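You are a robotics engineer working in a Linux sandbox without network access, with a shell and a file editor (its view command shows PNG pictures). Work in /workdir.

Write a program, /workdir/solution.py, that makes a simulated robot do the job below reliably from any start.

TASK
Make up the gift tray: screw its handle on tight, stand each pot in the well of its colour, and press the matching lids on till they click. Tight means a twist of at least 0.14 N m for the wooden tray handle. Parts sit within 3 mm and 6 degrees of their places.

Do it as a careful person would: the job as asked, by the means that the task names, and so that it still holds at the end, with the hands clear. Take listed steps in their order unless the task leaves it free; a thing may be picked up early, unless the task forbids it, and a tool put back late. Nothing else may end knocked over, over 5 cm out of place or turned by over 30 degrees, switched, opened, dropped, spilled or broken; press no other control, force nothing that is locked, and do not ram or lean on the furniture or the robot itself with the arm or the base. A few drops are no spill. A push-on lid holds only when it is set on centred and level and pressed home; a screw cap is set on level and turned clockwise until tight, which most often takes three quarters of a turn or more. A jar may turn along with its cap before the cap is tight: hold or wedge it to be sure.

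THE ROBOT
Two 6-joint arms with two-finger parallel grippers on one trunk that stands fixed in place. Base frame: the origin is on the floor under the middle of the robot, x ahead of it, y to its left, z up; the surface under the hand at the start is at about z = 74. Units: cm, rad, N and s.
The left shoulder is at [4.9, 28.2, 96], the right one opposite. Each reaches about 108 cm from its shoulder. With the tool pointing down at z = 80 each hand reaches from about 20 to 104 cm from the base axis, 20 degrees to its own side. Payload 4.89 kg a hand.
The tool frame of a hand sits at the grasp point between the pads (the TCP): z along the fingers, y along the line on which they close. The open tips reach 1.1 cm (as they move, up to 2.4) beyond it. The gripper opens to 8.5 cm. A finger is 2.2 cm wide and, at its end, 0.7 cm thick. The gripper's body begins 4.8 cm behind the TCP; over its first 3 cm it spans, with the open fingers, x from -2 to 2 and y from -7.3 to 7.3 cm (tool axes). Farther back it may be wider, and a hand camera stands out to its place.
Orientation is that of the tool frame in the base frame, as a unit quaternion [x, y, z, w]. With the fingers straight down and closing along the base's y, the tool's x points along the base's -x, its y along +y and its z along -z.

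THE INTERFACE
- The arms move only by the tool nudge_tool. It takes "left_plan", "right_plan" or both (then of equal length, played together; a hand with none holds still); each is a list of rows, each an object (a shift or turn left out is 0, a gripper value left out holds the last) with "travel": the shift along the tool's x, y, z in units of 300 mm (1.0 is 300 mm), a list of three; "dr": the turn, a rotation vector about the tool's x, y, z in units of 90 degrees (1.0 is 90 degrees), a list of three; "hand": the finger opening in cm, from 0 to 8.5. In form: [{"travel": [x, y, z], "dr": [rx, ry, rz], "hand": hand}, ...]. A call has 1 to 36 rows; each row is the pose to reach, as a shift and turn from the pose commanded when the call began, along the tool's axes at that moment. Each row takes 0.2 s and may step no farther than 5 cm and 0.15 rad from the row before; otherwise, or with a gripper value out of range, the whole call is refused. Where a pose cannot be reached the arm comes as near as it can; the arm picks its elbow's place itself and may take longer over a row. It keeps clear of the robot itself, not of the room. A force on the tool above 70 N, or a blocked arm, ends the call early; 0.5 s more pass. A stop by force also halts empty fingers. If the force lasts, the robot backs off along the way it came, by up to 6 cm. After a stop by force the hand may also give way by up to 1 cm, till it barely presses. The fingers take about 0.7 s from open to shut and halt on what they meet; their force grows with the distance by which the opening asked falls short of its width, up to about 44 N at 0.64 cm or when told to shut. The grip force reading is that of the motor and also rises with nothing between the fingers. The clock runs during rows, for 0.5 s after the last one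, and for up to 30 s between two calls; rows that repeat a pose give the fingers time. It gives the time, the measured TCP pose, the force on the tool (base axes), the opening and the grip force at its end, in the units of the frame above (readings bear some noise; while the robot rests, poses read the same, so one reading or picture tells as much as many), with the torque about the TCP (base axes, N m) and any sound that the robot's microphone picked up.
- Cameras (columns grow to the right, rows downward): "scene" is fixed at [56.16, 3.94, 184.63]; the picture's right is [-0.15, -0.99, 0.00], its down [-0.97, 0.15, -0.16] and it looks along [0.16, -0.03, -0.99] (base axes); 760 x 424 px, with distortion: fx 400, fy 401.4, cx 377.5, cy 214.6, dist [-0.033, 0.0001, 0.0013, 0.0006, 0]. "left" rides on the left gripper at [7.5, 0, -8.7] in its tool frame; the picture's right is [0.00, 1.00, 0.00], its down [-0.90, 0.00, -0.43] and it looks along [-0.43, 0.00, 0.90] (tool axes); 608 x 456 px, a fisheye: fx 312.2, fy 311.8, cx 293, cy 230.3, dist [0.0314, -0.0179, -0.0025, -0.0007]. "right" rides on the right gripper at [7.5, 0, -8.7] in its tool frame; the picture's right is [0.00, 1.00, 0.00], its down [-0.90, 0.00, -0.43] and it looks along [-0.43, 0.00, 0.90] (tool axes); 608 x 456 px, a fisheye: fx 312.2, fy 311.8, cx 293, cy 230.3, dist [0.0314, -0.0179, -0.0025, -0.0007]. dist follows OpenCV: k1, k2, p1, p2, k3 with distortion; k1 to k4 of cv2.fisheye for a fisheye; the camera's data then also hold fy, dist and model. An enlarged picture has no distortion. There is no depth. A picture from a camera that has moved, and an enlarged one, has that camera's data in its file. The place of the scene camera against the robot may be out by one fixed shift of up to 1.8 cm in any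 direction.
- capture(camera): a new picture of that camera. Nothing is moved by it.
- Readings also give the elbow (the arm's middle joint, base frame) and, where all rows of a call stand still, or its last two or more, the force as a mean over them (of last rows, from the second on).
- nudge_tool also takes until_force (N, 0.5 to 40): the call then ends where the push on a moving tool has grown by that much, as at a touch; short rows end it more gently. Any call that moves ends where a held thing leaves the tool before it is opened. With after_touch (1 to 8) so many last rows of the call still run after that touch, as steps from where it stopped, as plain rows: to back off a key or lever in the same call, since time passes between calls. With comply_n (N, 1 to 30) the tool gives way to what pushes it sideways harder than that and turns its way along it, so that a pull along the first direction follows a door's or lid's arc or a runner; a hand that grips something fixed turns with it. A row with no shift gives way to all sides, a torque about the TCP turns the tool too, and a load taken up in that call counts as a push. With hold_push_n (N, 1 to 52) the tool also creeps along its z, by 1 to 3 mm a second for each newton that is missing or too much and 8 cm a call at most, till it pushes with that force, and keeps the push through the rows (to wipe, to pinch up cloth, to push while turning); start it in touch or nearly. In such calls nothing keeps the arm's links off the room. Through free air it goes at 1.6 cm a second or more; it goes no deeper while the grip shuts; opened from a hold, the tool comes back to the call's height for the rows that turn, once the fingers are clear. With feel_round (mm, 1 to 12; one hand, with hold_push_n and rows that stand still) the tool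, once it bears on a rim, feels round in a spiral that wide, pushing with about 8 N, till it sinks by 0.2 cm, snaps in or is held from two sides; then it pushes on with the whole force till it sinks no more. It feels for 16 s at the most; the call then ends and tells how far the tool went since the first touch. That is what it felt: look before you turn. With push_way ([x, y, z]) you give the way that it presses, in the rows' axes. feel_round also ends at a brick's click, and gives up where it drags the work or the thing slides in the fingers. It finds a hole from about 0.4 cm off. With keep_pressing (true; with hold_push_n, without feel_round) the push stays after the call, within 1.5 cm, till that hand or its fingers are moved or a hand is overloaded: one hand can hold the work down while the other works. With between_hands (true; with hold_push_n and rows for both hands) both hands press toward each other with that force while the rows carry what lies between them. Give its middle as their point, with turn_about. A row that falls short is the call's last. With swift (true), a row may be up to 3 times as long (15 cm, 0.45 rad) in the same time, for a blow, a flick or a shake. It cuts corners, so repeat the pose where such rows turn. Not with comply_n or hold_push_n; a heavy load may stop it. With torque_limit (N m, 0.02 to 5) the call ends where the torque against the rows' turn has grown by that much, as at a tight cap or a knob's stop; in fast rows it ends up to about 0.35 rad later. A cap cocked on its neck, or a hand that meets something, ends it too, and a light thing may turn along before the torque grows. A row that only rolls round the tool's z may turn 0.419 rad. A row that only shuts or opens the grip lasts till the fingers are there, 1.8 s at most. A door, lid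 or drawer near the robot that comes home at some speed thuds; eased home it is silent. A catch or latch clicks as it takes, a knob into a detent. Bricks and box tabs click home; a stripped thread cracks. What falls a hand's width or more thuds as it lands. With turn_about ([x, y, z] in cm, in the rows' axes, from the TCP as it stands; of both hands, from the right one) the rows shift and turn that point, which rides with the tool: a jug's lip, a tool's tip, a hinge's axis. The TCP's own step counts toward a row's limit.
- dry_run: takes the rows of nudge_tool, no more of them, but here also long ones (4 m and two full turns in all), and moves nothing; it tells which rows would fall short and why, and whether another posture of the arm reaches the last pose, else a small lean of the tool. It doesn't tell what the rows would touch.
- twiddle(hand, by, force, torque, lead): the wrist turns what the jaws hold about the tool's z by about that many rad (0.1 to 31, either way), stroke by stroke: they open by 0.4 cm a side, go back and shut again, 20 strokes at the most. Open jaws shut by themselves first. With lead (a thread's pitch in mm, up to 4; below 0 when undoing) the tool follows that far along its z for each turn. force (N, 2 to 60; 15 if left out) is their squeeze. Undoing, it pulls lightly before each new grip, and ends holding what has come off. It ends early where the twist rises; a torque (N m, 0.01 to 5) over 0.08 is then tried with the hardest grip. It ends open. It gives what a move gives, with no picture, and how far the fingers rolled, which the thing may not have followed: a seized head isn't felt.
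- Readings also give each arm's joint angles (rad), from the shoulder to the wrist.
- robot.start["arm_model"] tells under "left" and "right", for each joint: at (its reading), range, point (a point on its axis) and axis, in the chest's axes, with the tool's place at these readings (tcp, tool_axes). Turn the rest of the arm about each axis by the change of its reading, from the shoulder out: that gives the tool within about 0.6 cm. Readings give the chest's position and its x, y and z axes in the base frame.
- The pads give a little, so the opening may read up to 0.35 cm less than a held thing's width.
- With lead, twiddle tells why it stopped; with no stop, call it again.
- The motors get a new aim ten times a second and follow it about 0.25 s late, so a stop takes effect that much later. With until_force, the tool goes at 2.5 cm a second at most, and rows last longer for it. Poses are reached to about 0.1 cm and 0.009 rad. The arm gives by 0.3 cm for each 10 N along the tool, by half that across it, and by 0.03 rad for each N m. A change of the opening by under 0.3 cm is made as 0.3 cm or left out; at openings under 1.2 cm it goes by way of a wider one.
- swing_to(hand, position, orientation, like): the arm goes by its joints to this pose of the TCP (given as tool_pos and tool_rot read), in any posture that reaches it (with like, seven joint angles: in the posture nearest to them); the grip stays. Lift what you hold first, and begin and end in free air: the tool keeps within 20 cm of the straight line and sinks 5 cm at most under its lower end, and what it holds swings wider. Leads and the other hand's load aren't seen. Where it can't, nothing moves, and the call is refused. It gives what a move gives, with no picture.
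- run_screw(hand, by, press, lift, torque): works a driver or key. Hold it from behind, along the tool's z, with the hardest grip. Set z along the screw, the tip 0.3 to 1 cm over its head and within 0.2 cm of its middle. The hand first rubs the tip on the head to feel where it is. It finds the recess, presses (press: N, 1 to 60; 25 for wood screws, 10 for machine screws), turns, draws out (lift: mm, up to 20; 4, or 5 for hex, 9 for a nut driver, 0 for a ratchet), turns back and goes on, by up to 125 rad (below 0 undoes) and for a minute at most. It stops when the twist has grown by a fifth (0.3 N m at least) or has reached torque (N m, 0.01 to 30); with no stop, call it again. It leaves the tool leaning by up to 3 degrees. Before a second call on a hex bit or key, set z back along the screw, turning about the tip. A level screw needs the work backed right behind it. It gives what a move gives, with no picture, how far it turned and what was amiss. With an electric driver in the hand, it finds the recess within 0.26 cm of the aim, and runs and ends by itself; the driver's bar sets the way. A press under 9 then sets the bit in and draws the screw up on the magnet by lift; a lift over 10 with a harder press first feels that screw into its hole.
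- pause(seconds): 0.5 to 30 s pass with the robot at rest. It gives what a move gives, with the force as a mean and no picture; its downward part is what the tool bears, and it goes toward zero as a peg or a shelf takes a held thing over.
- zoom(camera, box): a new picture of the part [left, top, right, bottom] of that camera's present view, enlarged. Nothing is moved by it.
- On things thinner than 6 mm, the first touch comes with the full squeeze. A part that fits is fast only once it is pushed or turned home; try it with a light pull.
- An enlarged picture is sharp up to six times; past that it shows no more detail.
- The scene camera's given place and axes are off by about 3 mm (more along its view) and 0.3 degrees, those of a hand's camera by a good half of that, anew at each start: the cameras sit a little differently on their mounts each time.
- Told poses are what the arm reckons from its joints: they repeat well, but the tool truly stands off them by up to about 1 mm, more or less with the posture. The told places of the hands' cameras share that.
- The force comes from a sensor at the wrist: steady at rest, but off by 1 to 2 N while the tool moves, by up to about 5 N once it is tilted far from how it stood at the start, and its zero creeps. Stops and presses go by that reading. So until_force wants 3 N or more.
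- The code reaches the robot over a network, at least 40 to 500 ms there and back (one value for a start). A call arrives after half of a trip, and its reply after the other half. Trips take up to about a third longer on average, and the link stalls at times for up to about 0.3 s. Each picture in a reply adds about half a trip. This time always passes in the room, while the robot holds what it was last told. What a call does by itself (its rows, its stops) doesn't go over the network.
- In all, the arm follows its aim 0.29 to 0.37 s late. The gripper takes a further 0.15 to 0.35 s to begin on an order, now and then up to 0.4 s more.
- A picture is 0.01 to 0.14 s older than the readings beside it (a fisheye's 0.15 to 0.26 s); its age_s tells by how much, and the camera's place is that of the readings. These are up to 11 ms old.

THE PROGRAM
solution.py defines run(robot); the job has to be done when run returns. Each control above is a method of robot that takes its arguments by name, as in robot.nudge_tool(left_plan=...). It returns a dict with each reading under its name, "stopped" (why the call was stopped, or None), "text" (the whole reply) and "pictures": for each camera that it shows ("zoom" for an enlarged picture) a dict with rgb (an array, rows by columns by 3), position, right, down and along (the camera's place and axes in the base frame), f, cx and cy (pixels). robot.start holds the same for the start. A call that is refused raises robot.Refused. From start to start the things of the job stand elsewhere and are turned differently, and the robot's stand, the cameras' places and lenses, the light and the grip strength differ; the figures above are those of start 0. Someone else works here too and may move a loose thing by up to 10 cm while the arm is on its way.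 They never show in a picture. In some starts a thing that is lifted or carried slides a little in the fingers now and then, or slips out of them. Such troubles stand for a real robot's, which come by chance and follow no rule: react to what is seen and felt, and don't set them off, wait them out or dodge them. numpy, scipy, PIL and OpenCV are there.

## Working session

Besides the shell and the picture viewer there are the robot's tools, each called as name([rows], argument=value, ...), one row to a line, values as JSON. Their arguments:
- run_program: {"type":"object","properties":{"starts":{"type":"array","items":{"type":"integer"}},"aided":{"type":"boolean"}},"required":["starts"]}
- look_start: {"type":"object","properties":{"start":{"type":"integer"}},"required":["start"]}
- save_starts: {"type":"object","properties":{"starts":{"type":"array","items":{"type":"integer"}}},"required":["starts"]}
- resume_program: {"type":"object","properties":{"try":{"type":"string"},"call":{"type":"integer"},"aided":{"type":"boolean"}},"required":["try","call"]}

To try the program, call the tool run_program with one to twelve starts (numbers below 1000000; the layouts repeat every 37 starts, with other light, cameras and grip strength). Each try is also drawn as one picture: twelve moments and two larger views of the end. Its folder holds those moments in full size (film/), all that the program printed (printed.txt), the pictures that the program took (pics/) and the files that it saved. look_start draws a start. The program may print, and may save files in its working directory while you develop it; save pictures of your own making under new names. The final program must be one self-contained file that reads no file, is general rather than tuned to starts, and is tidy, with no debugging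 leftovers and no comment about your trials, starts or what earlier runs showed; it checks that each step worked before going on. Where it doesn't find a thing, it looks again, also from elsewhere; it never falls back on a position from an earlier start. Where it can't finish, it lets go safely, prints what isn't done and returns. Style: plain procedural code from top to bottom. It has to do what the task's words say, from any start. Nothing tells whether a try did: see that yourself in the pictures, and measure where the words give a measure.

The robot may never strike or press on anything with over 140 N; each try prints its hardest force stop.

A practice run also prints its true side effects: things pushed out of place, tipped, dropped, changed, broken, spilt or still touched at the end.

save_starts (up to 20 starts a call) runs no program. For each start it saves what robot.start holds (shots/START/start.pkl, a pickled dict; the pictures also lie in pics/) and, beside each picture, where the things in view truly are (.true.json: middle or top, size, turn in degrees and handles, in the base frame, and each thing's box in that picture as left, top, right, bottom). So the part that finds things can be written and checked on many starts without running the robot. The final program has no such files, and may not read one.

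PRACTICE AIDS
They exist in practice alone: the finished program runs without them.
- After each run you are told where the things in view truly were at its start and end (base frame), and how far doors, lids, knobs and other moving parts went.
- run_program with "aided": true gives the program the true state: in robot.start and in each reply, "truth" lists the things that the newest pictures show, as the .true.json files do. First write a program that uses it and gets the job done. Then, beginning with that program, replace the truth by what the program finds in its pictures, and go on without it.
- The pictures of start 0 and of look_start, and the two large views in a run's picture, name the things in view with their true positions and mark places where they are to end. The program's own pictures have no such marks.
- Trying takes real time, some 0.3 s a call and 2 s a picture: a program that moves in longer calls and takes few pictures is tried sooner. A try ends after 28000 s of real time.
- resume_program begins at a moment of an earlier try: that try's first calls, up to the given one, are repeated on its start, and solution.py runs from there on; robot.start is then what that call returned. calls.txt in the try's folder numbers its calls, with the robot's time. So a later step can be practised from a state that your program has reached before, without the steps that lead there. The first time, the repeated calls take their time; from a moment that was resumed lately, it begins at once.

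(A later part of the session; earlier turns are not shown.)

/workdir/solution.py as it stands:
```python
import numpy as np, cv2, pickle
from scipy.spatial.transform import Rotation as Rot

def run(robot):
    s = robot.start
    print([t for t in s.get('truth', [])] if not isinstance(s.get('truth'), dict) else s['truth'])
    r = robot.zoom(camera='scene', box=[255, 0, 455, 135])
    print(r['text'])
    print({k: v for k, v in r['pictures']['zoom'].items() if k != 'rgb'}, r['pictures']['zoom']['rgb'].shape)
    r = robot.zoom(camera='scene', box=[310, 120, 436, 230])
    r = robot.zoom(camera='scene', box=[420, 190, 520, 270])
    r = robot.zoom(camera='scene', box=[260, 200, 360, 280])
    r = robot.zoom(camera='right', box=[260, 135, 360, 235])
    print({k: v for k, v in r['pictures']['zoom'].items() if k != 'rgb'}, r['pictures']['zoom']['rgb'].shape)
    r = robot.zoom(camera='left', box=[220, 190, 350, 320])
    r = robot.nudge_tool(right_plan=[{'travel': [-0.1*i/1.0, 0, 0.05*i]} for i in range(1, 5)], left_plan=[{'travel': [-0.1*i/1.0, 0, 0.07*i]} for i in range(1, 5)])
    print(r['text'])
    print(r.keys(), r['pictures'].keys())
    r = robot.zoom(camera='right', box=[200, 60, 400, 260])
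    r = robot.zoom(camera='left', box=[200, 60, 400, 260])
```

run_program(starts=[0], aided=true)

```text
start 0: the program ran to its end; ended at 3 s after 9 calls; force stops 0; side effects: none; picture: runs/002_start0/film.png
truly, at the start (base frame, cm): wooden gift tray middle [85.1, 0.3, 75.7], turned 89.0 degrees; red band pot middle [66.7, 13.1, 76.1], turned 167.0 degrees; blue band pot middle [67.0, -3.4, 76.1], turned -91.0 degrees; yellow band pot middle [84.3, 22.2, 76.1], turned -45.0 degrees; purple band pot middle [64.0, 26.9, 76.1], turned -30.0 degrees; green band pot middle [93.6, 34.2, 76.1], turned -36.0 degrees; orange band pot middle [72.8, 27.5, 76.1], turned -176.0 degrees; white band pot middle [74.6, 18.9, 76.1], turned -15.0 degrees; black band pot middle [93.6, 20.0, 76.1], turned 19.0 degrees; red pot lid middle [74.6, -31.8, 74.6], turned 25.0 degrees; blue pot lid middle [84.3, -18.3, 74.6], turned 137.0 degrees; yellow pot lid middle [74.8, -18.3, 74.6], turned -45.0 degrees; purple pot lid middle [97.0, -39.0, 74.6], turned 146.0 degrees; green pot lid middle [64.3, -12.7, 74.6], turned 134.0 degrees; orange pot lid middle [94.7, -29.8, 74.6], turned 137.0 degrees; white pot lid middle [83.5, -27.3, 74.6], turned 24.0 degrees
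truly, at the end (base frame, cm): wooden gift tray middle [85.1, 0.3, 75.7], turned 89.0 degrees; red band pot middle [66.7, 13.1, 76.1], turned 167.0 degrees; blue band pot middle [67.0, -3.4, 76.1], turned -91.0 degrees; yellow band pot middle [84.3, 22.2, 76.1], turned -45.0 degrees; purple band pot middle [64.0, 26.9, 76.1], turned -30.0 degrees; green band pot middle [93.6, 34.2, 76.1], turned -36.0 degrees; orange band pot middle [72.8, 27.5, 76.1], turned -176.0 degrees; white band pot middle [74.6, 18.9, 76.1], turned -15.0 degrees; black band pot middle [93.6, 20.0, 76.1], turned 19.0 degrees; red pot lid middle [74.6, -31.8, 74.6], turned 25.0 degrees; blue pot lid middle [84.3, -18.3, 74.6], turned 137.0 degrees; yellow pot lid middle [74.8, -18.3, 74.6], turned -45.0 degrees; purple pot lid middle [97.0, -39.0, 74.6], turned 146.0 degrees; green pot lid middle [64.3, -12.7, 74.6], turned 134.0 degrees; orange pot lid middle [94.7, -29.8, 74.6], turned 137.0 degrees; white pot lid middle [83.5, -27.3, 74.6], turned 24.0 degrees
': -45.0, 'tilt': 0, 'foot_top_z': [74.0, 75.2]}, {'name': 'purple pot lid', 'centre': [97.0, -39.0, 74.6], 'size': [5.4, 5.4, 1.2], 'yaw': 146.0, 'tilt': 0, 'foot_top_z': [74.0, 75.2]}, {'name': 'green pot lid', 'centre': [64.3, -12.7, 74.6], 'size': [5.4, 5.4, 1.2], 'yaw': 134.0, 'tilt': 0, 'foot_top_z': [74.0, 75.2]}, {'name': 'orange pot lid', 'centre': [94.7, -29.8, 74.6], 'size': [5.4, 5.4, 1.2], 'yaw': 137.0, 'tilt': 0, 'foot_top_z': [74.0, 75.2]}, {'name': 'white pot lid', 'centre': [83.5, -27.3, 74.6], 'size': [5.4, 5.4, 1.2], 'yaw': 24.0, 'tilt': 0, 'foot_top_z': [74.0, 75.2]}]
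3.06 times; it has an f, cx and cy of its own
{'position': array([ 56.16,   3.94, 184.63]), 'right': array([-0.1549, -0.9879,  0.    ]), 'down': array([-0.9746,  0.1528, -0.1638]), 'along': array([ 0.1618, -0.0254, -0.9865]), 'f': 1223.7, 'cx': 450.3, 'cy': 664.6, 'age_s': 0.081} (422, 760, 3)
{'position': array([ 51.31, -26.54, 111.02]), 'right': array([0.0019, 1.    , 0.    ]), 'down': array([ 0.9035, -0.0017,  0.4286]), 'along': array([ 4.286e-01, -8.000e-04, -9.035e-01]), 'f': 1816.9, 'cx': 199.1, 'cy': 580.2, 'age_s': 0.227} (608, 608, 3)
time_s: 2.6
left_tool_pos: [67.37, 24.64, 94.77]
left_tool_rot: [0.0, 1.0, 0.0, -0.001]
left_contact_force: [-0.1, -0.5, -0.4]
left_torque: [0.06, -0.01, 0.0]
left_finger_gap: 8.51
left_gripper_force: 0.0
left_joint angles: [0.065, 0.403, 0.0, 1.592, 1.991, 1.571, 0.063]
left_elbow: [22.6, 40.22, 135.11]
right_tool_pos: [70.81, -26.51, 96.3]
right_tool_rot: [0.0, 1.0, 0.0, -0.002]
right_contact_force: [-0.9, 0.1, 0.1]
right_torque: [-0.02, -0.16, 0.01]
right_finger_gap: 8.51
right_gripper_force: 0.2
right_joint angles: [0.033, 0.452, 0.0, 1.475, 1.925, 1.571, 0.033]
right_elbow: [24.6, -40.71, 134.2]
left joints allow a turn about the tool's z of: [2.967, -2.967]
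right joints allow a turn about the tool's z of: [2.967, -2.967]
chest position: [0.02, -0.01, 96.0]
chest axes: [[1.0, 0.0, -0.0001], [0.0, 1.0, 0.0], [0.0001, 0.0, 1.0]]
dict_keys(['stopped', 'text', 'time_s', 'left_tool_pos', 'left_tool_rot', 'left_contact_force', 'left_torque', 'left_finger_gap', 'left_gripper_force', 'left_joint angles', 'left_elbow', 'right_tool_pos', 'right_tool_rot', 'right_contact_force', 'right_torque', 'right_finger_gap', 'right_gripper_force', 'right_joint angles', 'right_elbow', "left joints allow a turn about the tool's z of", "right joints allow a turn about the tool's z of", 'chest position', 'chest axes', 'truth', 'pictures']) dict_keys([])
```

```bash
cd /workdir; ls -R runs/002_start0; cat runs/002_start0/calls.txt
```

```text
runs/002_start0:
calls.txt
film
film.png
pics
printed.txt
solution.py

runs/002_start0/film:
00_0s.png
01_0s.png
02_0s.png
03_0s.png
04_0s.png
05_0s.png
06_3s.png
07_3s.png
08_3s.png
09_3s.png
10_3s.png
11_3s.png

runs/002_start0/pics:
000_left.json
000_left.png
000_right.json
000_right.png
000_scene.json
000_scene.png
001_zoom.json
001_zoom.png
002_zoom.json
002_zoom.png
003_zoom.json
003_zoom.png
004_zoom.json
004_zoom.png
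005_zoom.json
005_zoom.png
006_zoom.json
006_zoom.png
008_zoom.json
008_zoom.png
009_zoom.json
009_zoom.png
1 0.1 s zoom
2 0.3 s zoom
3 0.4 s zoom
4 0.6 s zoom
5 0.8 s zoom
6 0.9 s zoom
7 2.6 s nudge_tool
8 2.7 s zoom
9 2.9 s zoom
```

View /workdir/runs/002_start0/pics/001_zoom.png

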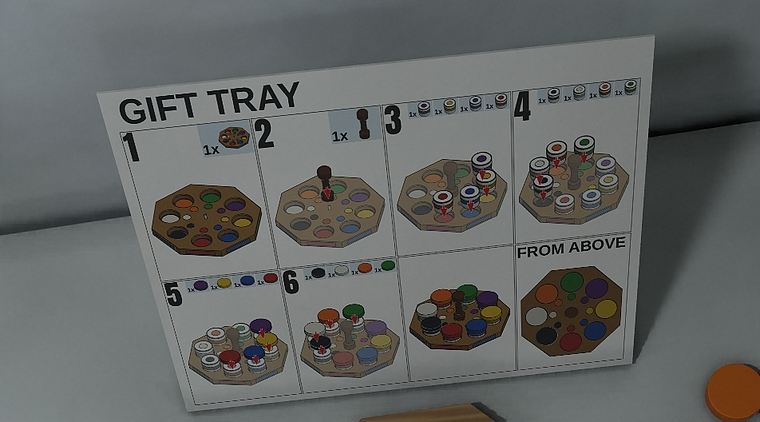

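View /workdir/runs/002_start0/pics/002_zoom.png

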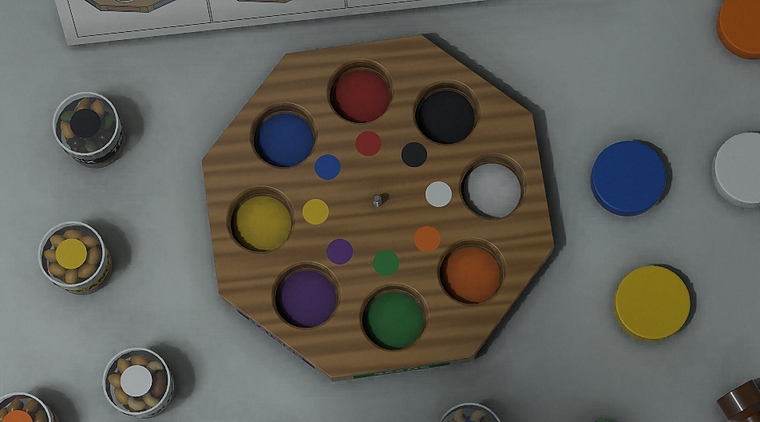

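View /workdir/runs/002_start0/pics/003_zoom.png

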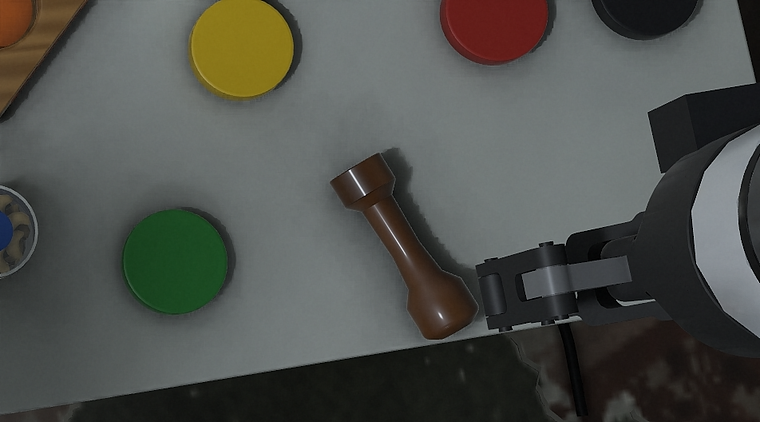

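View /workdir/runs/002_start0/pics/008_zoom.png

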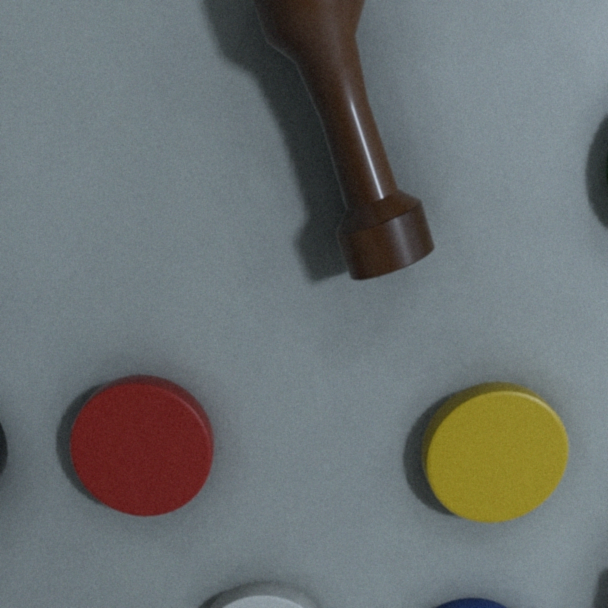

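View /workdir/runs/002_start0/pics/009_zoom.png

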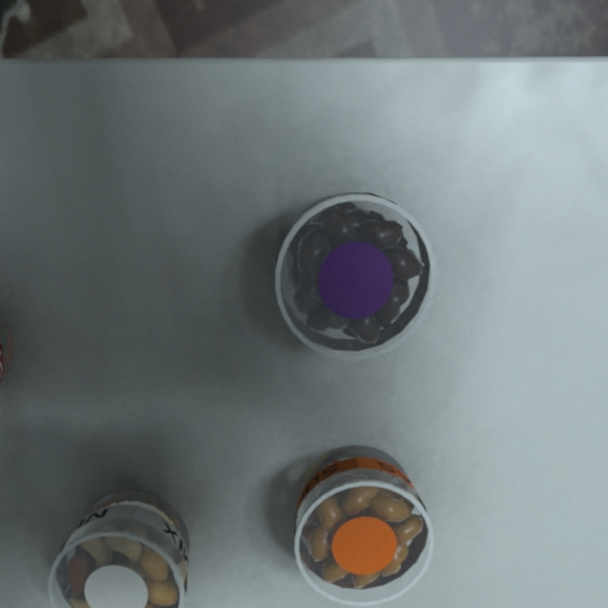

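View /workdir/runs/002_start0/film.png

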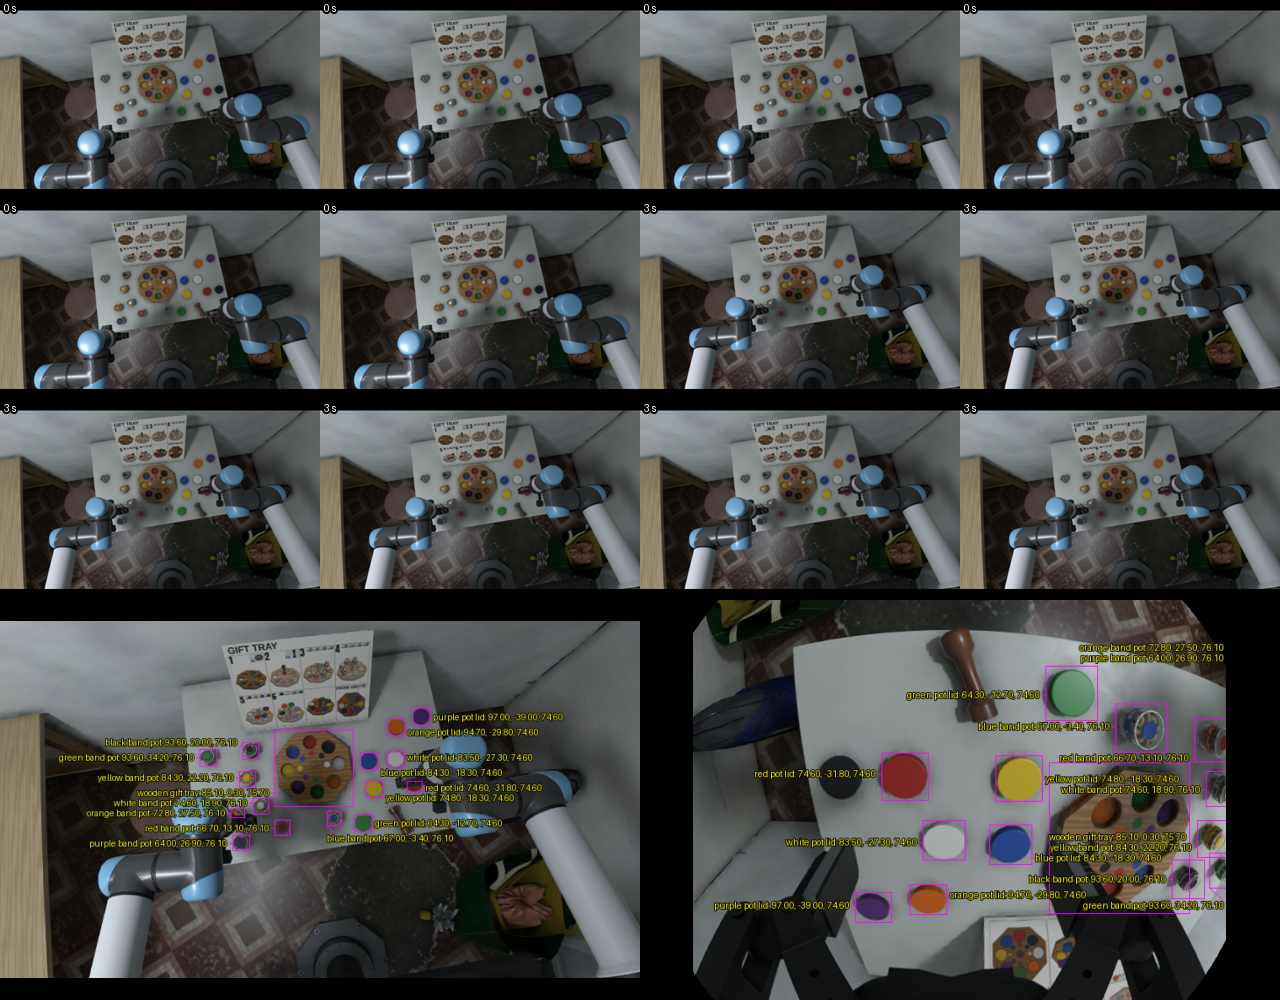

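```bash
cd /workdir; mkdir -p dev; cat > dev/kin.py <<'EOF'
import numpy as np, pickle, json
from scipy.spatial.transform import Rotation as Rot
R0=np.diag([-1.,1,-1])
def ori(yaw,tilt):
    return Rot.from_euler('z',yaw).as_matrix()@R0@Rot.from_euler('y',tilt).as_matrix()
def fk(m,q):
    R=np.eye(3);t=np.zeros(3)
    for a,p,q0,qq in zip(m['axis'],m['point'],m['at'],q):
        a=np.array(a);p=np.array(p)
        r=Rot.from_rotvec(a*(qq-q0)).as_matrix()
        t=t+R@(p-r@p);R=R@r
    return R@np.array(m['tcp'])+t+[0,0,96],R@np.array(m['tool_axes']).T
def ik(side,p,R):
    s=1 if side=='left' else -1
    M=np.diag([1,s,1.])
    w=M@(p-24.2*R[:,2])-[6,42,96]; z=M@R[:,2]; x=M@R[:,0]
    r=np.hypot(w[0],w[1])
    az=np.arctan2(w[1],w[0])+np.arcsin(13.4/r)
    f=np.array([np.cos(az),np.sin(az),0]);l=np.array([-np.sin(az),np.cos(az),0])
    a5=np.cross(z,l); n=np.linalg.norm(a5); a5/=n
    w1=w-10*a5
    d=np.hypot(w1@f,w1[2])
    roll=np.arctan2(np.cross(-a5,x)@z,-a5@x)
    return 81.7-d,roll,-az,np.arccos(-z@l)
if __name__=='__main__':
    s=pickle.load(open('shots/0/start.pkl','rb'))
    rng=np.random.default_rng(0)
    for side in ('left','right'):
        m=s['arm_model'][side]
        for k in range(3):
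            q=np.array(m['at'])+rng.normal(size=7)*0.3;q[2]=0
            p,R=fk(m,q)
            print(q.round(2),np.round(ik(side,p,R),2), 81.7-np.sqrt(42.5**2+39.2**2+2*42.5*39.2*np.cos(q[3])))
    def mintilt(side,p,yaws,marg=1.5):
        for t in range(0,61,5):
            for sg in (1,-1):
                if sg<0 and t>15: continue
                for y in yaws:
                    a=ik(side,np.array(p),ori(y,sg*np.radians(t)))
                    if a[0]>marg and abs(a[1])<2.9: return sg*t
        return 99
    for i in range(20):
        d={t['name']:t for t in json.load(open(f'shots/{i}/pics/000_scene.true.json'))['things']}
        for c in ('left','right'):
            d.update({t['name']:t for t in json.load(open(f'shots/{i}/pics/000_{c}.true.json'))['things']})
        tr=d['wooden gift tray'];c=np.array(tr['centre'][:2])
        print(i,c,'stud margin',[round(ik(sd,np.array([*c,84]),R0)[0],1) for sd in ('left','right')])
        for sd in ('left','right'):
            out=[]
            for k in range(8):
                a=np.radians(tr['yaw']+90+45*k)
                p=[*(c+8.3*np.array([np.cos(a),np.sin(a)])),81]
                yaws=[a+np.pi/2+np.radians(e)+h for e in (-25,0,25) for h in (0,np.pi)]
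                out.append(mintilt(sd,p,yaws))
            kind='band' if sd=='left' else 'lid'
            print('   ',sd,out,kind,[mintilt(sd,[*t['centre'][:2],78],np.radians(np.arange(0,360,15))) for n,t in d.items() if kind in n])
EOF
python3 dev/kin.py
```

```text
[0.12 0.03 0.   1.82 1.7  1.68 0.47] [31.46 -0.47  0.12  1.68] 31.458470200244108
[ 0.36 -0.14  0.    1.6   1.87  0.87  0.01] [ 2.474e+01 -1.000e-02  3.600e-01  8.700e-01] 24.74703733536444
[-0.29 -0.15  0.    1.69  1.98  1.88  0.04] [27.49 -0.04 -0.29  1.88] 27.498722076346176
[ 0.45 -0.06  0.    2.    1.9   1.35 -0.24] [37.57  0.24  0.45  1.35] 37.564655302435334
[-0.1   0.21  0.    1.67  1.82  1.73  0.1 ] [26.79 -0.1  -0.1   1.73] 26.779062384924558
[ 0.15 -0.06  0.    1.97  2.32  1.19  0.49] [36.34 -0.49  0.15  1.19] 36.34278696467016
0 [85.1  0.3] stud margin [np.float64(2.3), np.float64(2.1)]
    left [0, 0, 10, 30, 20, 5, 0, 0] band [0, 0, 0, 0, 0, 0, 0, 0]
    right [0, 0, 0, 5, 20, 35, 10, 0] lid [0, 0, 0, 5, 0, 0, 0]
1 [82.4  4.1] stud margin [np.float64(6.5), np.float64(2.5)]
    left [10, 0, 0, 0, 0, 0, 0, 10] band [5, 0, 0, 0, 0, 0, 0, 0]
    right [20, 30, 10, 0, 0, 0, 0, 5] lid [0, 0, 10, 0, 0, 0, 0]
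2 [83.  -1.1] stud margin [np.float64(3.5), np.float64(4.6)]
    left [15, 5, 0, 0, 0, 0, -5, 25] band [0, 0, 0, 0, 0, 0, 0, 0]
    right [15, 20, 5, 0, 0, 0, 0, 0] lid [0, 0, 0, 0, 0, 5, 0]
3 [ 79.1 -12.8] stud margin [np.float64(0.4), np.float64(13.0)]
    left [0, 0, -15, 99, 25, 10, 0, 0] band [10, 0, 0, 0, 0, 0, 0, 0]
    right [0, 0, 0, 0, 0, 0, 0, 0] lid [0, 20, 0, 0, 0, 0, 0]
4 [84.2  1.6] stud margin [np.float64(3.7), np.float64(2.2)]
    left [15, 5, 0, 0, 0, 0, 5, 25] band [0, 0, 0, 0, 0, 20, 0, 0]
    right [20, 30, 10, 0, 0, 0, 0, 5] lid [0, 0, 0, 0, 0, 0, 5]
5 [80.5 -1.5] stud margin [np.float64(5.5), np.float64(7.0)]
    left [10, 0, 0, 0, 0, 0, 5, 15] band [0, 0, 0, 0, 0, 0, 0, 0]
    right [5, 10, 0, 0, 0, 0, 0, 0] lid [0, 0, 0, 0, 0, 0, 0]
6 [82.  -8.1] stud margin [np.float64(0.7), np.float64(8.5)]
    left [25, 10, 0, 0, 0, 0, -15, 99] band [0, 0, 5, 0, 0, 0, 0, 0]
    right [5, 5, 0, 0, 0, 0, 0, 0] lid [0, 0, 0, -15, 0, 0, 0]
7 [ 73.  -10.8] stud margin [np.float64(6.5), np.float64(17.8)]
    left [5, 0, 0, 0, 0, 0, 0, 15] band [0, 0, 0, 0, 0, 0, -10, 0]
    right [0, 0, 0, 0, 0, 0, 0, 0] lid [0, 0, 0, 5, 0, 0, 0]
8 [82.9  4.4] stud margin [np.float64(6.2), np.float64(2.0)]
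    left [15, 0, 0, 0, 0, 0, 0, 10] band [0, 5, 0, 0, 0, 0, 0, 0]
    right [15, 99, 15, 0, 0, 0, 0, 0] lid [0, 0, 0, 0, 0, 0, 0]
9 [80.5 -1.5] stud margin [np.float64(5.5), np.float64(7.0)]
    left [10, 0, 0, 0, 0, 0, 5, 15] band [10, 0, 0, 0, 0, 0, 0, 0]
    right [5, 10, 0, 0, 0, 0, 0, 0] lid [0, 0, 0, 15, 0, 0, 0]
10 [84.   5.6] stud margin [np.float64(5.7), np.float64(0.4)]
    left [0, 15, 10, 0, 0, 0, 0, 0] band [0, 0, 0, 0, 0, 0, 0, 0]
    right [0, 10, 30, 40, 15, 0, 0, 0] lid [0, 0, 0, 0, 0, 5, 0]
11 [84.8  0.3] stud margin [np.float64(2.6), np.float64(2.3)]
    left [25, 10, 0, 0, 0, 0, 5, 25] band [0, 0, 0, 0, 0, 0, 15, 0]
    right [20, 40, -10, 0, 0, 0, 0, 5] lid [0, 0, 0, 0, 0, 0, 0]
12 [85.5  3.5] stud margin [np.float64(3.4), np.float64(0.2)]
    left [20, 5, 0, 0, 0, 0, 5, 25] band [0, 0, 15, 0, 0, 0, 0, 0]
    right [30, 99, -15, 0, 0, 0, 0, 10] lid [0, 0, 0, 5, 5, 0, 0]
13 [81.7 -4.5] stud margin [np.float64(2.9), np.float64(7.3)]
    left [15, 5, 0, 0, 0, 0, 10, 30] band [0, 0, 15, 0, 0, 0, 0, 0]
    right [5, 10, 0, 0, 0, 0, 0, 0] lid [0, 0, 0, 0, 0, 0, 0]
14 [82.7  7.8] stud margin [np.float64(7.8), np.float64(0.3)]
    left [5, 0, 0, 0, 0, 0, 0, 5] band [0, 0, 0, 0, 0, 0, 0, 0]
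    right [25, 99, -15, 0, 0, 0, 0, 10] lid [0, 0, 0, 25, 0, 0, 0]
15 [80.5 -1.5] stud margin [np.float64(5.5), np.float64(7.0)]
    left [10, 0, 0, 0, 0, 0, 5, 15] band [0, 0, 0, 0, 0, 0, 0, 0]
    right [5, 10, 0, 0, 0, 0, 0, 0] lid [0, 10, 0, 0, 0, 0, 0]
16 [82.6 -0.4] stud margin [np.float64(4.2), np.float64(4.6)]
    left [20, 5, 0, 0, 0, 0, 5, 15] band [0, 0, 0, 0, 0, 0, 0, 0]
    right [10, 25, -5, 0, 0, 0, 0, 0] lid [0, 0, 0, 0, 0, 0, 0]
17 [83.3  2.3] stud margin [np.float64(4.9), np.float64(2.7)]
    left [15, 0, 0, 0, 0, 0, 5, 20] band [0, 0, 0, 0, 0, 0, 0, 0]
    right [20, 30, 10, 0, 0, 0, 0, 5] lid [0, 0, 0, 15, 0, 0, 0]
18 [86.5  7.7] stud margin [np.float64(4.3), np.float64(-2.8)]
    left [20, 5, 0, 0, 0, 0, 5, 15] band [0, 0, 0, 0, 0, 0, 0, 0]
    right [40, 99, 35, 10, 0, 0, 0, 15] lid [0, 20, 0, 5, 0, 0, 0]
19 [ 83.9 -11.1] stud margin [np.float64(-2.5), np.float64(8.0)]
    left [40, -15, 0, 0, 0, 5, 30, 99] band [0, 0, 10, 0, 0, 0, 0, 0]
    right [5, 5, 0, 0, 0, 0, 0, 0] lid [0, 0, 0, 0, 0, 0, 0]
```

```bash
cd /workdir; cat > dev/lib.py <<'EOF'
import numpy as np, cv2, pickle
from scipy.spatial.transform import Rotation as Rot
R0=np.diag([-1.,1,-1])
G={}
def ori(yaw,tilt):
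    return Rot.from_euler('z',yaw).as_matrix()@R0@Rot.from_euler('y',tilt).as_matrix()
def pose(side):
    r=G['r']
    return np.array(r[side+'_tool_pos']),Rot.from_quat(r[side+'_tool_rot']).as_matrix()
def angles(side):
    p,R=pose(side)
    yaw=np.arctan2(-R[0,1],R[1,1])
    ref=G.get('yaw'+side,0)
    yaw=ref+(yaw-ref+np.pi)%(2*np.pi)-np.pi
    return yaw,np.arctan2(R[2,0],-R[2,2])
def row(p0,Rm,p,R,hand=None):
    d={'travel':[float(v) for v in Rm.T@(p-p0)/30],'dr':[float(v) for v in Rot.from_matrix(Rm.T@R).as_rotvec()/(np.pi/2)]}
    if hand is not None:d['hand']=float(hand)
    return d
def call(name,**k):
    r=getattr(G['robot'],name)(**k)
    if 'left_tool_pos' in r: G['r']=r
    return r
def move(side,p,yaw=None,tilt=None,hand=None,step=4.0,hold=0,**k):
    p=np.array(p,float)
    while True:
        p0,Rm=pose(side); y0,t0=angles(side)
        if yaw is None: yaw=y0
        if tilt is None: tilt=t0
        n=int(max(1,np.ceil(np.linalg.norm(p-p0)/step),np.ceil(np.hypot(yaw-y0,tilt-t0)/0.125)))
        m=min(n,20) if abs(yaw-y0)>2.4 else min(n,36-hold)
        rows=[row(p0,Rm,p0+(p-p0)*i/n,ori(y0+(yaw-y0)*i/n,t0+(tilt-t0)*i/n),hand) for i in range(1,m+1)]
        rows+=rows[-1:]*hold
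        r=call('nudge_tool',**{side+'_plan':rows},**k)
        G['yaw'+side]=y0+(yaw-y0)*m/n
        if m==n or r['stopped']: return r
def grip(side,w,n=1):
    return call('nudge_tool',**{side+'_plan':[{'hand':float(w)}]*n})
def show(tag,side):
    r=G['r']
    print(tag,r['time_s'],r[side+'_tool_pos'],np.degrees(angles(side)).round(1),'F',r[side+'_contact_force'],'T',r[side+'_torque'],'gap',r[side+'_finger_gap'],r[side+'_gripper_force'],r['stopped'],[l for l in r['text'].split('\n') if not l.startswith(('left','right','chest','time_s'))])
def project(pic,P):
    d=np.asarray(P,float)-pic['position']
    x,y,z=d@pic['right'],d@pic['down'],d@pic['along']
    if pic.get('model')=='fisheye':
        r=np.hypot(x,y)+1e-9;th=np.arctan2(r,z);k=pic['dist']
        s=th*(1+k[0]*th**2+k[1]*th**4+k[2]*th**6+k[3]*th**8)/r
        u,v=x*s,y*s
    else:
        u,v=x/z,y/z
        if 'dist' in pic:
            k=pic['dist'];r2=u*u+v*v;s=1+k[0]*r2+k[1]*r2**2+k[4]*r2**3
            u,v=u*s+2*k[2]*u*v+k[3]*(r2+2*u*u),v*s+k[2]*(r2+2*v*v)+2*k[3]*u*v
    return np.stack([pic['f']*u+pic['cx'],pic.get('fy',pic['f'])*v+pic['cy']],-1)
def shot(cam,P=None,rad=4,name=None):
    if P is None:
        pic=call('capture',camera=cam)['pictures'][cam]
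    else:
        base=dict(G['robot'].start['pictures'][cam])
        if cam!='scene':
            p,R=pose(cam)
            base.update(position=p+R@[7.5,0,-8.7],right=R@[0,1,0],down=R@[-.9035,0,-.4286],along=R@[-.4286,0,.9035])
        c=project(base,P); h=rad*base['f']/np.linalg.norm(np.array(P)-base['position'])
        H,W=base['rgb'].shape[:2]
        box=[int(max(0,c[0]-h)),int(max(0,c[1]-h)),int(min(W,c[0]+h)),int(min(H,c[1]+h))]
        pic=call('zoom',camera=cam,box=box)['pictures']['zoom']
    if name: pickle.dump((pic,{k:v for k,v in G['r'].items() if k!='pictures'}),open(name+'.pkl','wb'))
    return pic
def begin(robot):
    G['robot']=robot;G['r']=robot.start
EOF
cat > dev/exp1.py <<'EOF'
def run(robot):
    begin(robot)
    rd=np.radians
    move('right',[38,-45,102],0,0); move('left',[38,45,102],0,0); show('park','left')
    shot('scene',name='scene')
    T=np.array([85.1,0.3,76])
    for i,(p,y,t) in enumerate([([80,0,92],0,0),([83,2,88],rd(90),0),([80,0,90],rd(-120),rd(20)),([80,3,90],rd(125),rd(25))]):
        move('left',p,y,t); show('v','left')
        shot('left',T,10,name=f'tray{i}')
        shot('left',T+[0,0,.6],2.5,name=f'stud{i}')
    shot('left',name='full')
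    P=np.array([66.7,13.1,77])
    move('left',[70,13.1,88],0,0); move('left',[74.2,13.1,84],0,0)
    shot('left',P,4,name='pot0')
    move('left',[66.7,13.1,84],0,0); shot('left',P,4,name='pot1')
    move('left',[58,13.1,84],0,0); shot('left',P,4,name='pot2')
    move('left',[60,30,100],0,0)
    H=np.array([63.5,-24,75.5])
    move('right',[71,-24,86],0,0); shot('right',H,6,name='h0'); shot('right',[74.8,-18.3,75],4,name='lid0')
    move('right',[71,-24,92],rd(-160),0); move('right',[74,-20,86],rd(-160),rd(25)); shot('right',H,6,name='h1')
    move('right',[71,-24,95],rd(20),0); move('right',[76,-19,84],rd(20),rd(0));shot('right',H,6,name='h2')
    # gripper side views
    move('right',[60,-25,100],0,0)
    move('left',[60,10,95],rd(90),0)
    move('right',[66,-22,100],rd(-90),rd(64.6)*-1); show('r','right')
    shot('right',name='g0')
    move('left',[60,10,95],rd(0),0)
    shot('right',name='g1')
EOF
cat dev/lib.py dev/exp1.py > solution.py
```

```text
(no output)
```

run_program(starts=[0])

```text
start 0: the program ran to its end; ended at 89 s after 59 calls; force stops 0; side effects: none; picture: runs/003_start0/film.png
truly, at the start (base frame, cm): wooden gift tray middle [85.1, 0.3, 75.7], turned 89.0 degrees; red band pot middle [66.7, 13.1, 76.1], turned 167.0 degrees; blue band pot middle [67.0, -3.4, 76.1], turned -91.0 degrees; yellow band pot middle [84.3, 22.2, 76.1], turned -45.0 degrees; purple band pot middle [64.0, 26.9, 76.1], turned -30.0 degrees; green band pot middle [93.6, 34.2, 76.1], turned -36.0 degrees; orange band pot middle [72.8, 27.5, 76.1], turned -176.0 degrees; white band pot middle [74.6, 18.9, 76.1], turned -15.0 degrees; black band pot middle [93.6, 20.0, 76.1], turned 19.0 degrees; red pot lid middle [74.6, -31.8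, 74.6], turned 25.0 degrees; blue pot lid middle [84.3, -18.3, 74.6], turned 137.0 degrees; yellow pot lid middle [74.8, -18.3, 74.6], turned -45.0 degrees; purple pot lid middle [97.0, -39.0, 74.6], turned 146.0 degrees; green pot lid middle [64.3, -12.7, 74.6], turned 134.0 degrees; orange pot lid middle [94.7, -29.8, 74.6], turned 137.0 degrees; white pot lid middle [83.5, -27.3, 74.6], turned 24.0 degrees
truly, at the end (base frame, cm): wooden gift tray middle [85.1, 0.3, 75.7], turned 89.0 degrees; red band pot middle [69.0, 18.6, 76.1], turned 167.0 degrees; blue band pot middle [67.0, -3.4, 76.1], turned -91.0 degrees; yellow band pot middle [84.3, 22.2, 76.1], turned -45.0 degrees; purple band pot middle [64.0, 26.9, 76.1], turned -30.0 degrees; green band pot middle [93.6, 34.2, 76.1], turned -36.0 degrees; orange band pot middle [72.8, 27.5, 76.1], turned -176.0 degrees; white band pot middle [74.6, 18.9, 76.1], turned -15.0 degrees; black band pot middle [93.6, 20.0, 76.1], turned 19.0 degrees; red pot lid middle [74.6, -31.8, 74.6], turned 25.0 degrees; blue pot lid middle [84.3, -18.3, 74.6], turned 137.0 degrees; yellow pot lid middle [74.8, -18.3, 74.6], turned -45.0 degrees; purple pot lid middle [97.0, -39.0, 74.6], turned 146.0 degrees; green pot lid middle [64.3, -12.7, 74.6], turned 134.0 degrees; orange pot lid middle [94.7, -29.8, 74.6], turned 137.0 degrees; white pot lid middle [83.5, -27.3, 74.6], turned 24.0 degrees
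park 4.3 [37.99, 45.03, 101.96] [-0.  -0.2] F [-0.8, -0.6, -0.1] T [0.08, -0.13, -0.01] gap 8.51 0.0 None []
v 8.5 [79.86, 0.03, 91.68] [-0.   0.1] F [-0.6, 0.7, -1.6] T [-0.12, -0.07, 0.0] gap 8.51 0.1 None []
v 12.2 [83.07, 1.98, 88.03] [89.9  0.2] F [-0.4, -0.4, -0.2] T [0.06, -0.09, 0.01] gap 8.51 0.0 None []
v 20.6 [79.89, -0.03, 90.05] [-120.1   20. ] F [-0.8, 0.4, -0.9] T [-0.02, -0.11, -0.06] gap 8.51 0.0 None []
v 44.2 [79.93, 3.09, 89.93] [125.1  25.2] F [-0.5, 0.8, -1.1] T [-0.18, -0.09, -0.05] gap 8.51 0.1 None []
r 84.9 [66.0, -21.92, 100.0] [-89.9 -64.5] F [-1.4, 2.6, -0.8] T [-0.23, -0.15, 0.22] gap 8.51 0.0 None []
```

```bash
cd /workdir; R=runs/003_start0; cat $R/calls.txt | tr '\n' ';'; cat > dev/mont.py <<'EOF'
import sys,pickle,cv2,numpy as np
def load(f):
    if f.endswith('.pkl'): return pickle.load(open(f,'rb'))[0]['rgb'][:,:,::-1]
    return cv2.imread(f)
out,cols,size=sys.argv[1],int(sys.argv[2]),int(sys.argv[3])
ims=[]
for f in sys.argv[4:]:
    im=load(f);s=size/max(im.shape[:2]);im=cv2.resize(im,None,fx=s,fy=s,interpolation=cv2.INTER_AREA)
    im=np.ascontiguousarray(im);cv2.putText(im,f.split('/')[-1][:-4],(4,16),0,.5,(0,255,255),1);ims.append(im)
h=max(i.shape[0] for i in ims);w=max(i.shape[1] for i in ims)
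ims=[cv2.copyMakeBorder(i,0,h-i.shape[0],0,w-i.shape[1],0) for i in ims]
while len(ims)%cols: ims.append(ims[0]*0)
cv2.imwrite(out,np.vstack([np.hstack(ims[j:j+cols]) for j in range(0,len(ims),cols)]))
EOF
python3 dev/mont.py tmp/a.png 4 400 $R/tray?.pkl $R/stud?.pkl; python3 dev/mont.py tmp/b.png 3 500 $R/pot?.pkl $R/h?.pkl $R/lid0.pkl $R/g?.pkl
```

```text
1 2.2 s nudge_tool;2 4.3 s nudge_tool;3 4.5 s capture;4 8.5 s nudge_tool;5 8.6 s zoom;6 8.8 s zoom;7 12.2 s nudge_tool;8 12.3 s zoom;9 12.5 s zoom;10 17.2 s nudge_tool;11 20.6 s nudge_tool;12 20.7 s zoom;13 20.9 s zoom;14 23.1 s nudge_tool;15 24.1 s nudge_tool;16 25.1 s nudge_tool;17 26.1 s nudge_tool;18 27.1 s nudge_tool;19 28.1 s nudge_tool;20 29.0 s nudge_tool;21 30.0 s nudge_tool;22 31.0 s nudge_tool;23 32.0 s nudge_tool;24 32.9 s nudge_tool;25 33.9 s nudge_tool;26 34.9 s nudge_tool;27 35.9 s nudge_tool;28 37.0 s nudge_tool;29 38.5 s nudge_tool;30 43.2 s nudge_tool;31 44.2 s nudge_tool;32 44.3 s zoom;33 44.5 s zoom;34 44.7 s capture;35 49.2 s nudge_tool;36 50.4 s nudge_tool;37 50.5 s zoom;38 51.9 s nudge_tool;39 52.0 s zoom;40 53.4 s nudge_tool;41 53.5 s zoom;42 55.6 s nudge_tool;43 58.7 s nudge_tool;44 58.8 s zoom;45 59.0 s zoom;46 63.8 s nudge_tool;47 65.2 s nudge_tool;48 66.9 s nudge_tool;49 67.0 s zoom;50 71.9 s nudge_tool;51 73.8 s nudge_tool;52 75.4 s nudge_tool;53 75.5 s zoom;54 77.6 s nudge_tool;55 81.0 s nudge_tool;56 84.9 s nudge_tool;57 85.0 s capture;58 88.5 s nudge_tool;59 88.6 s capture;
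```

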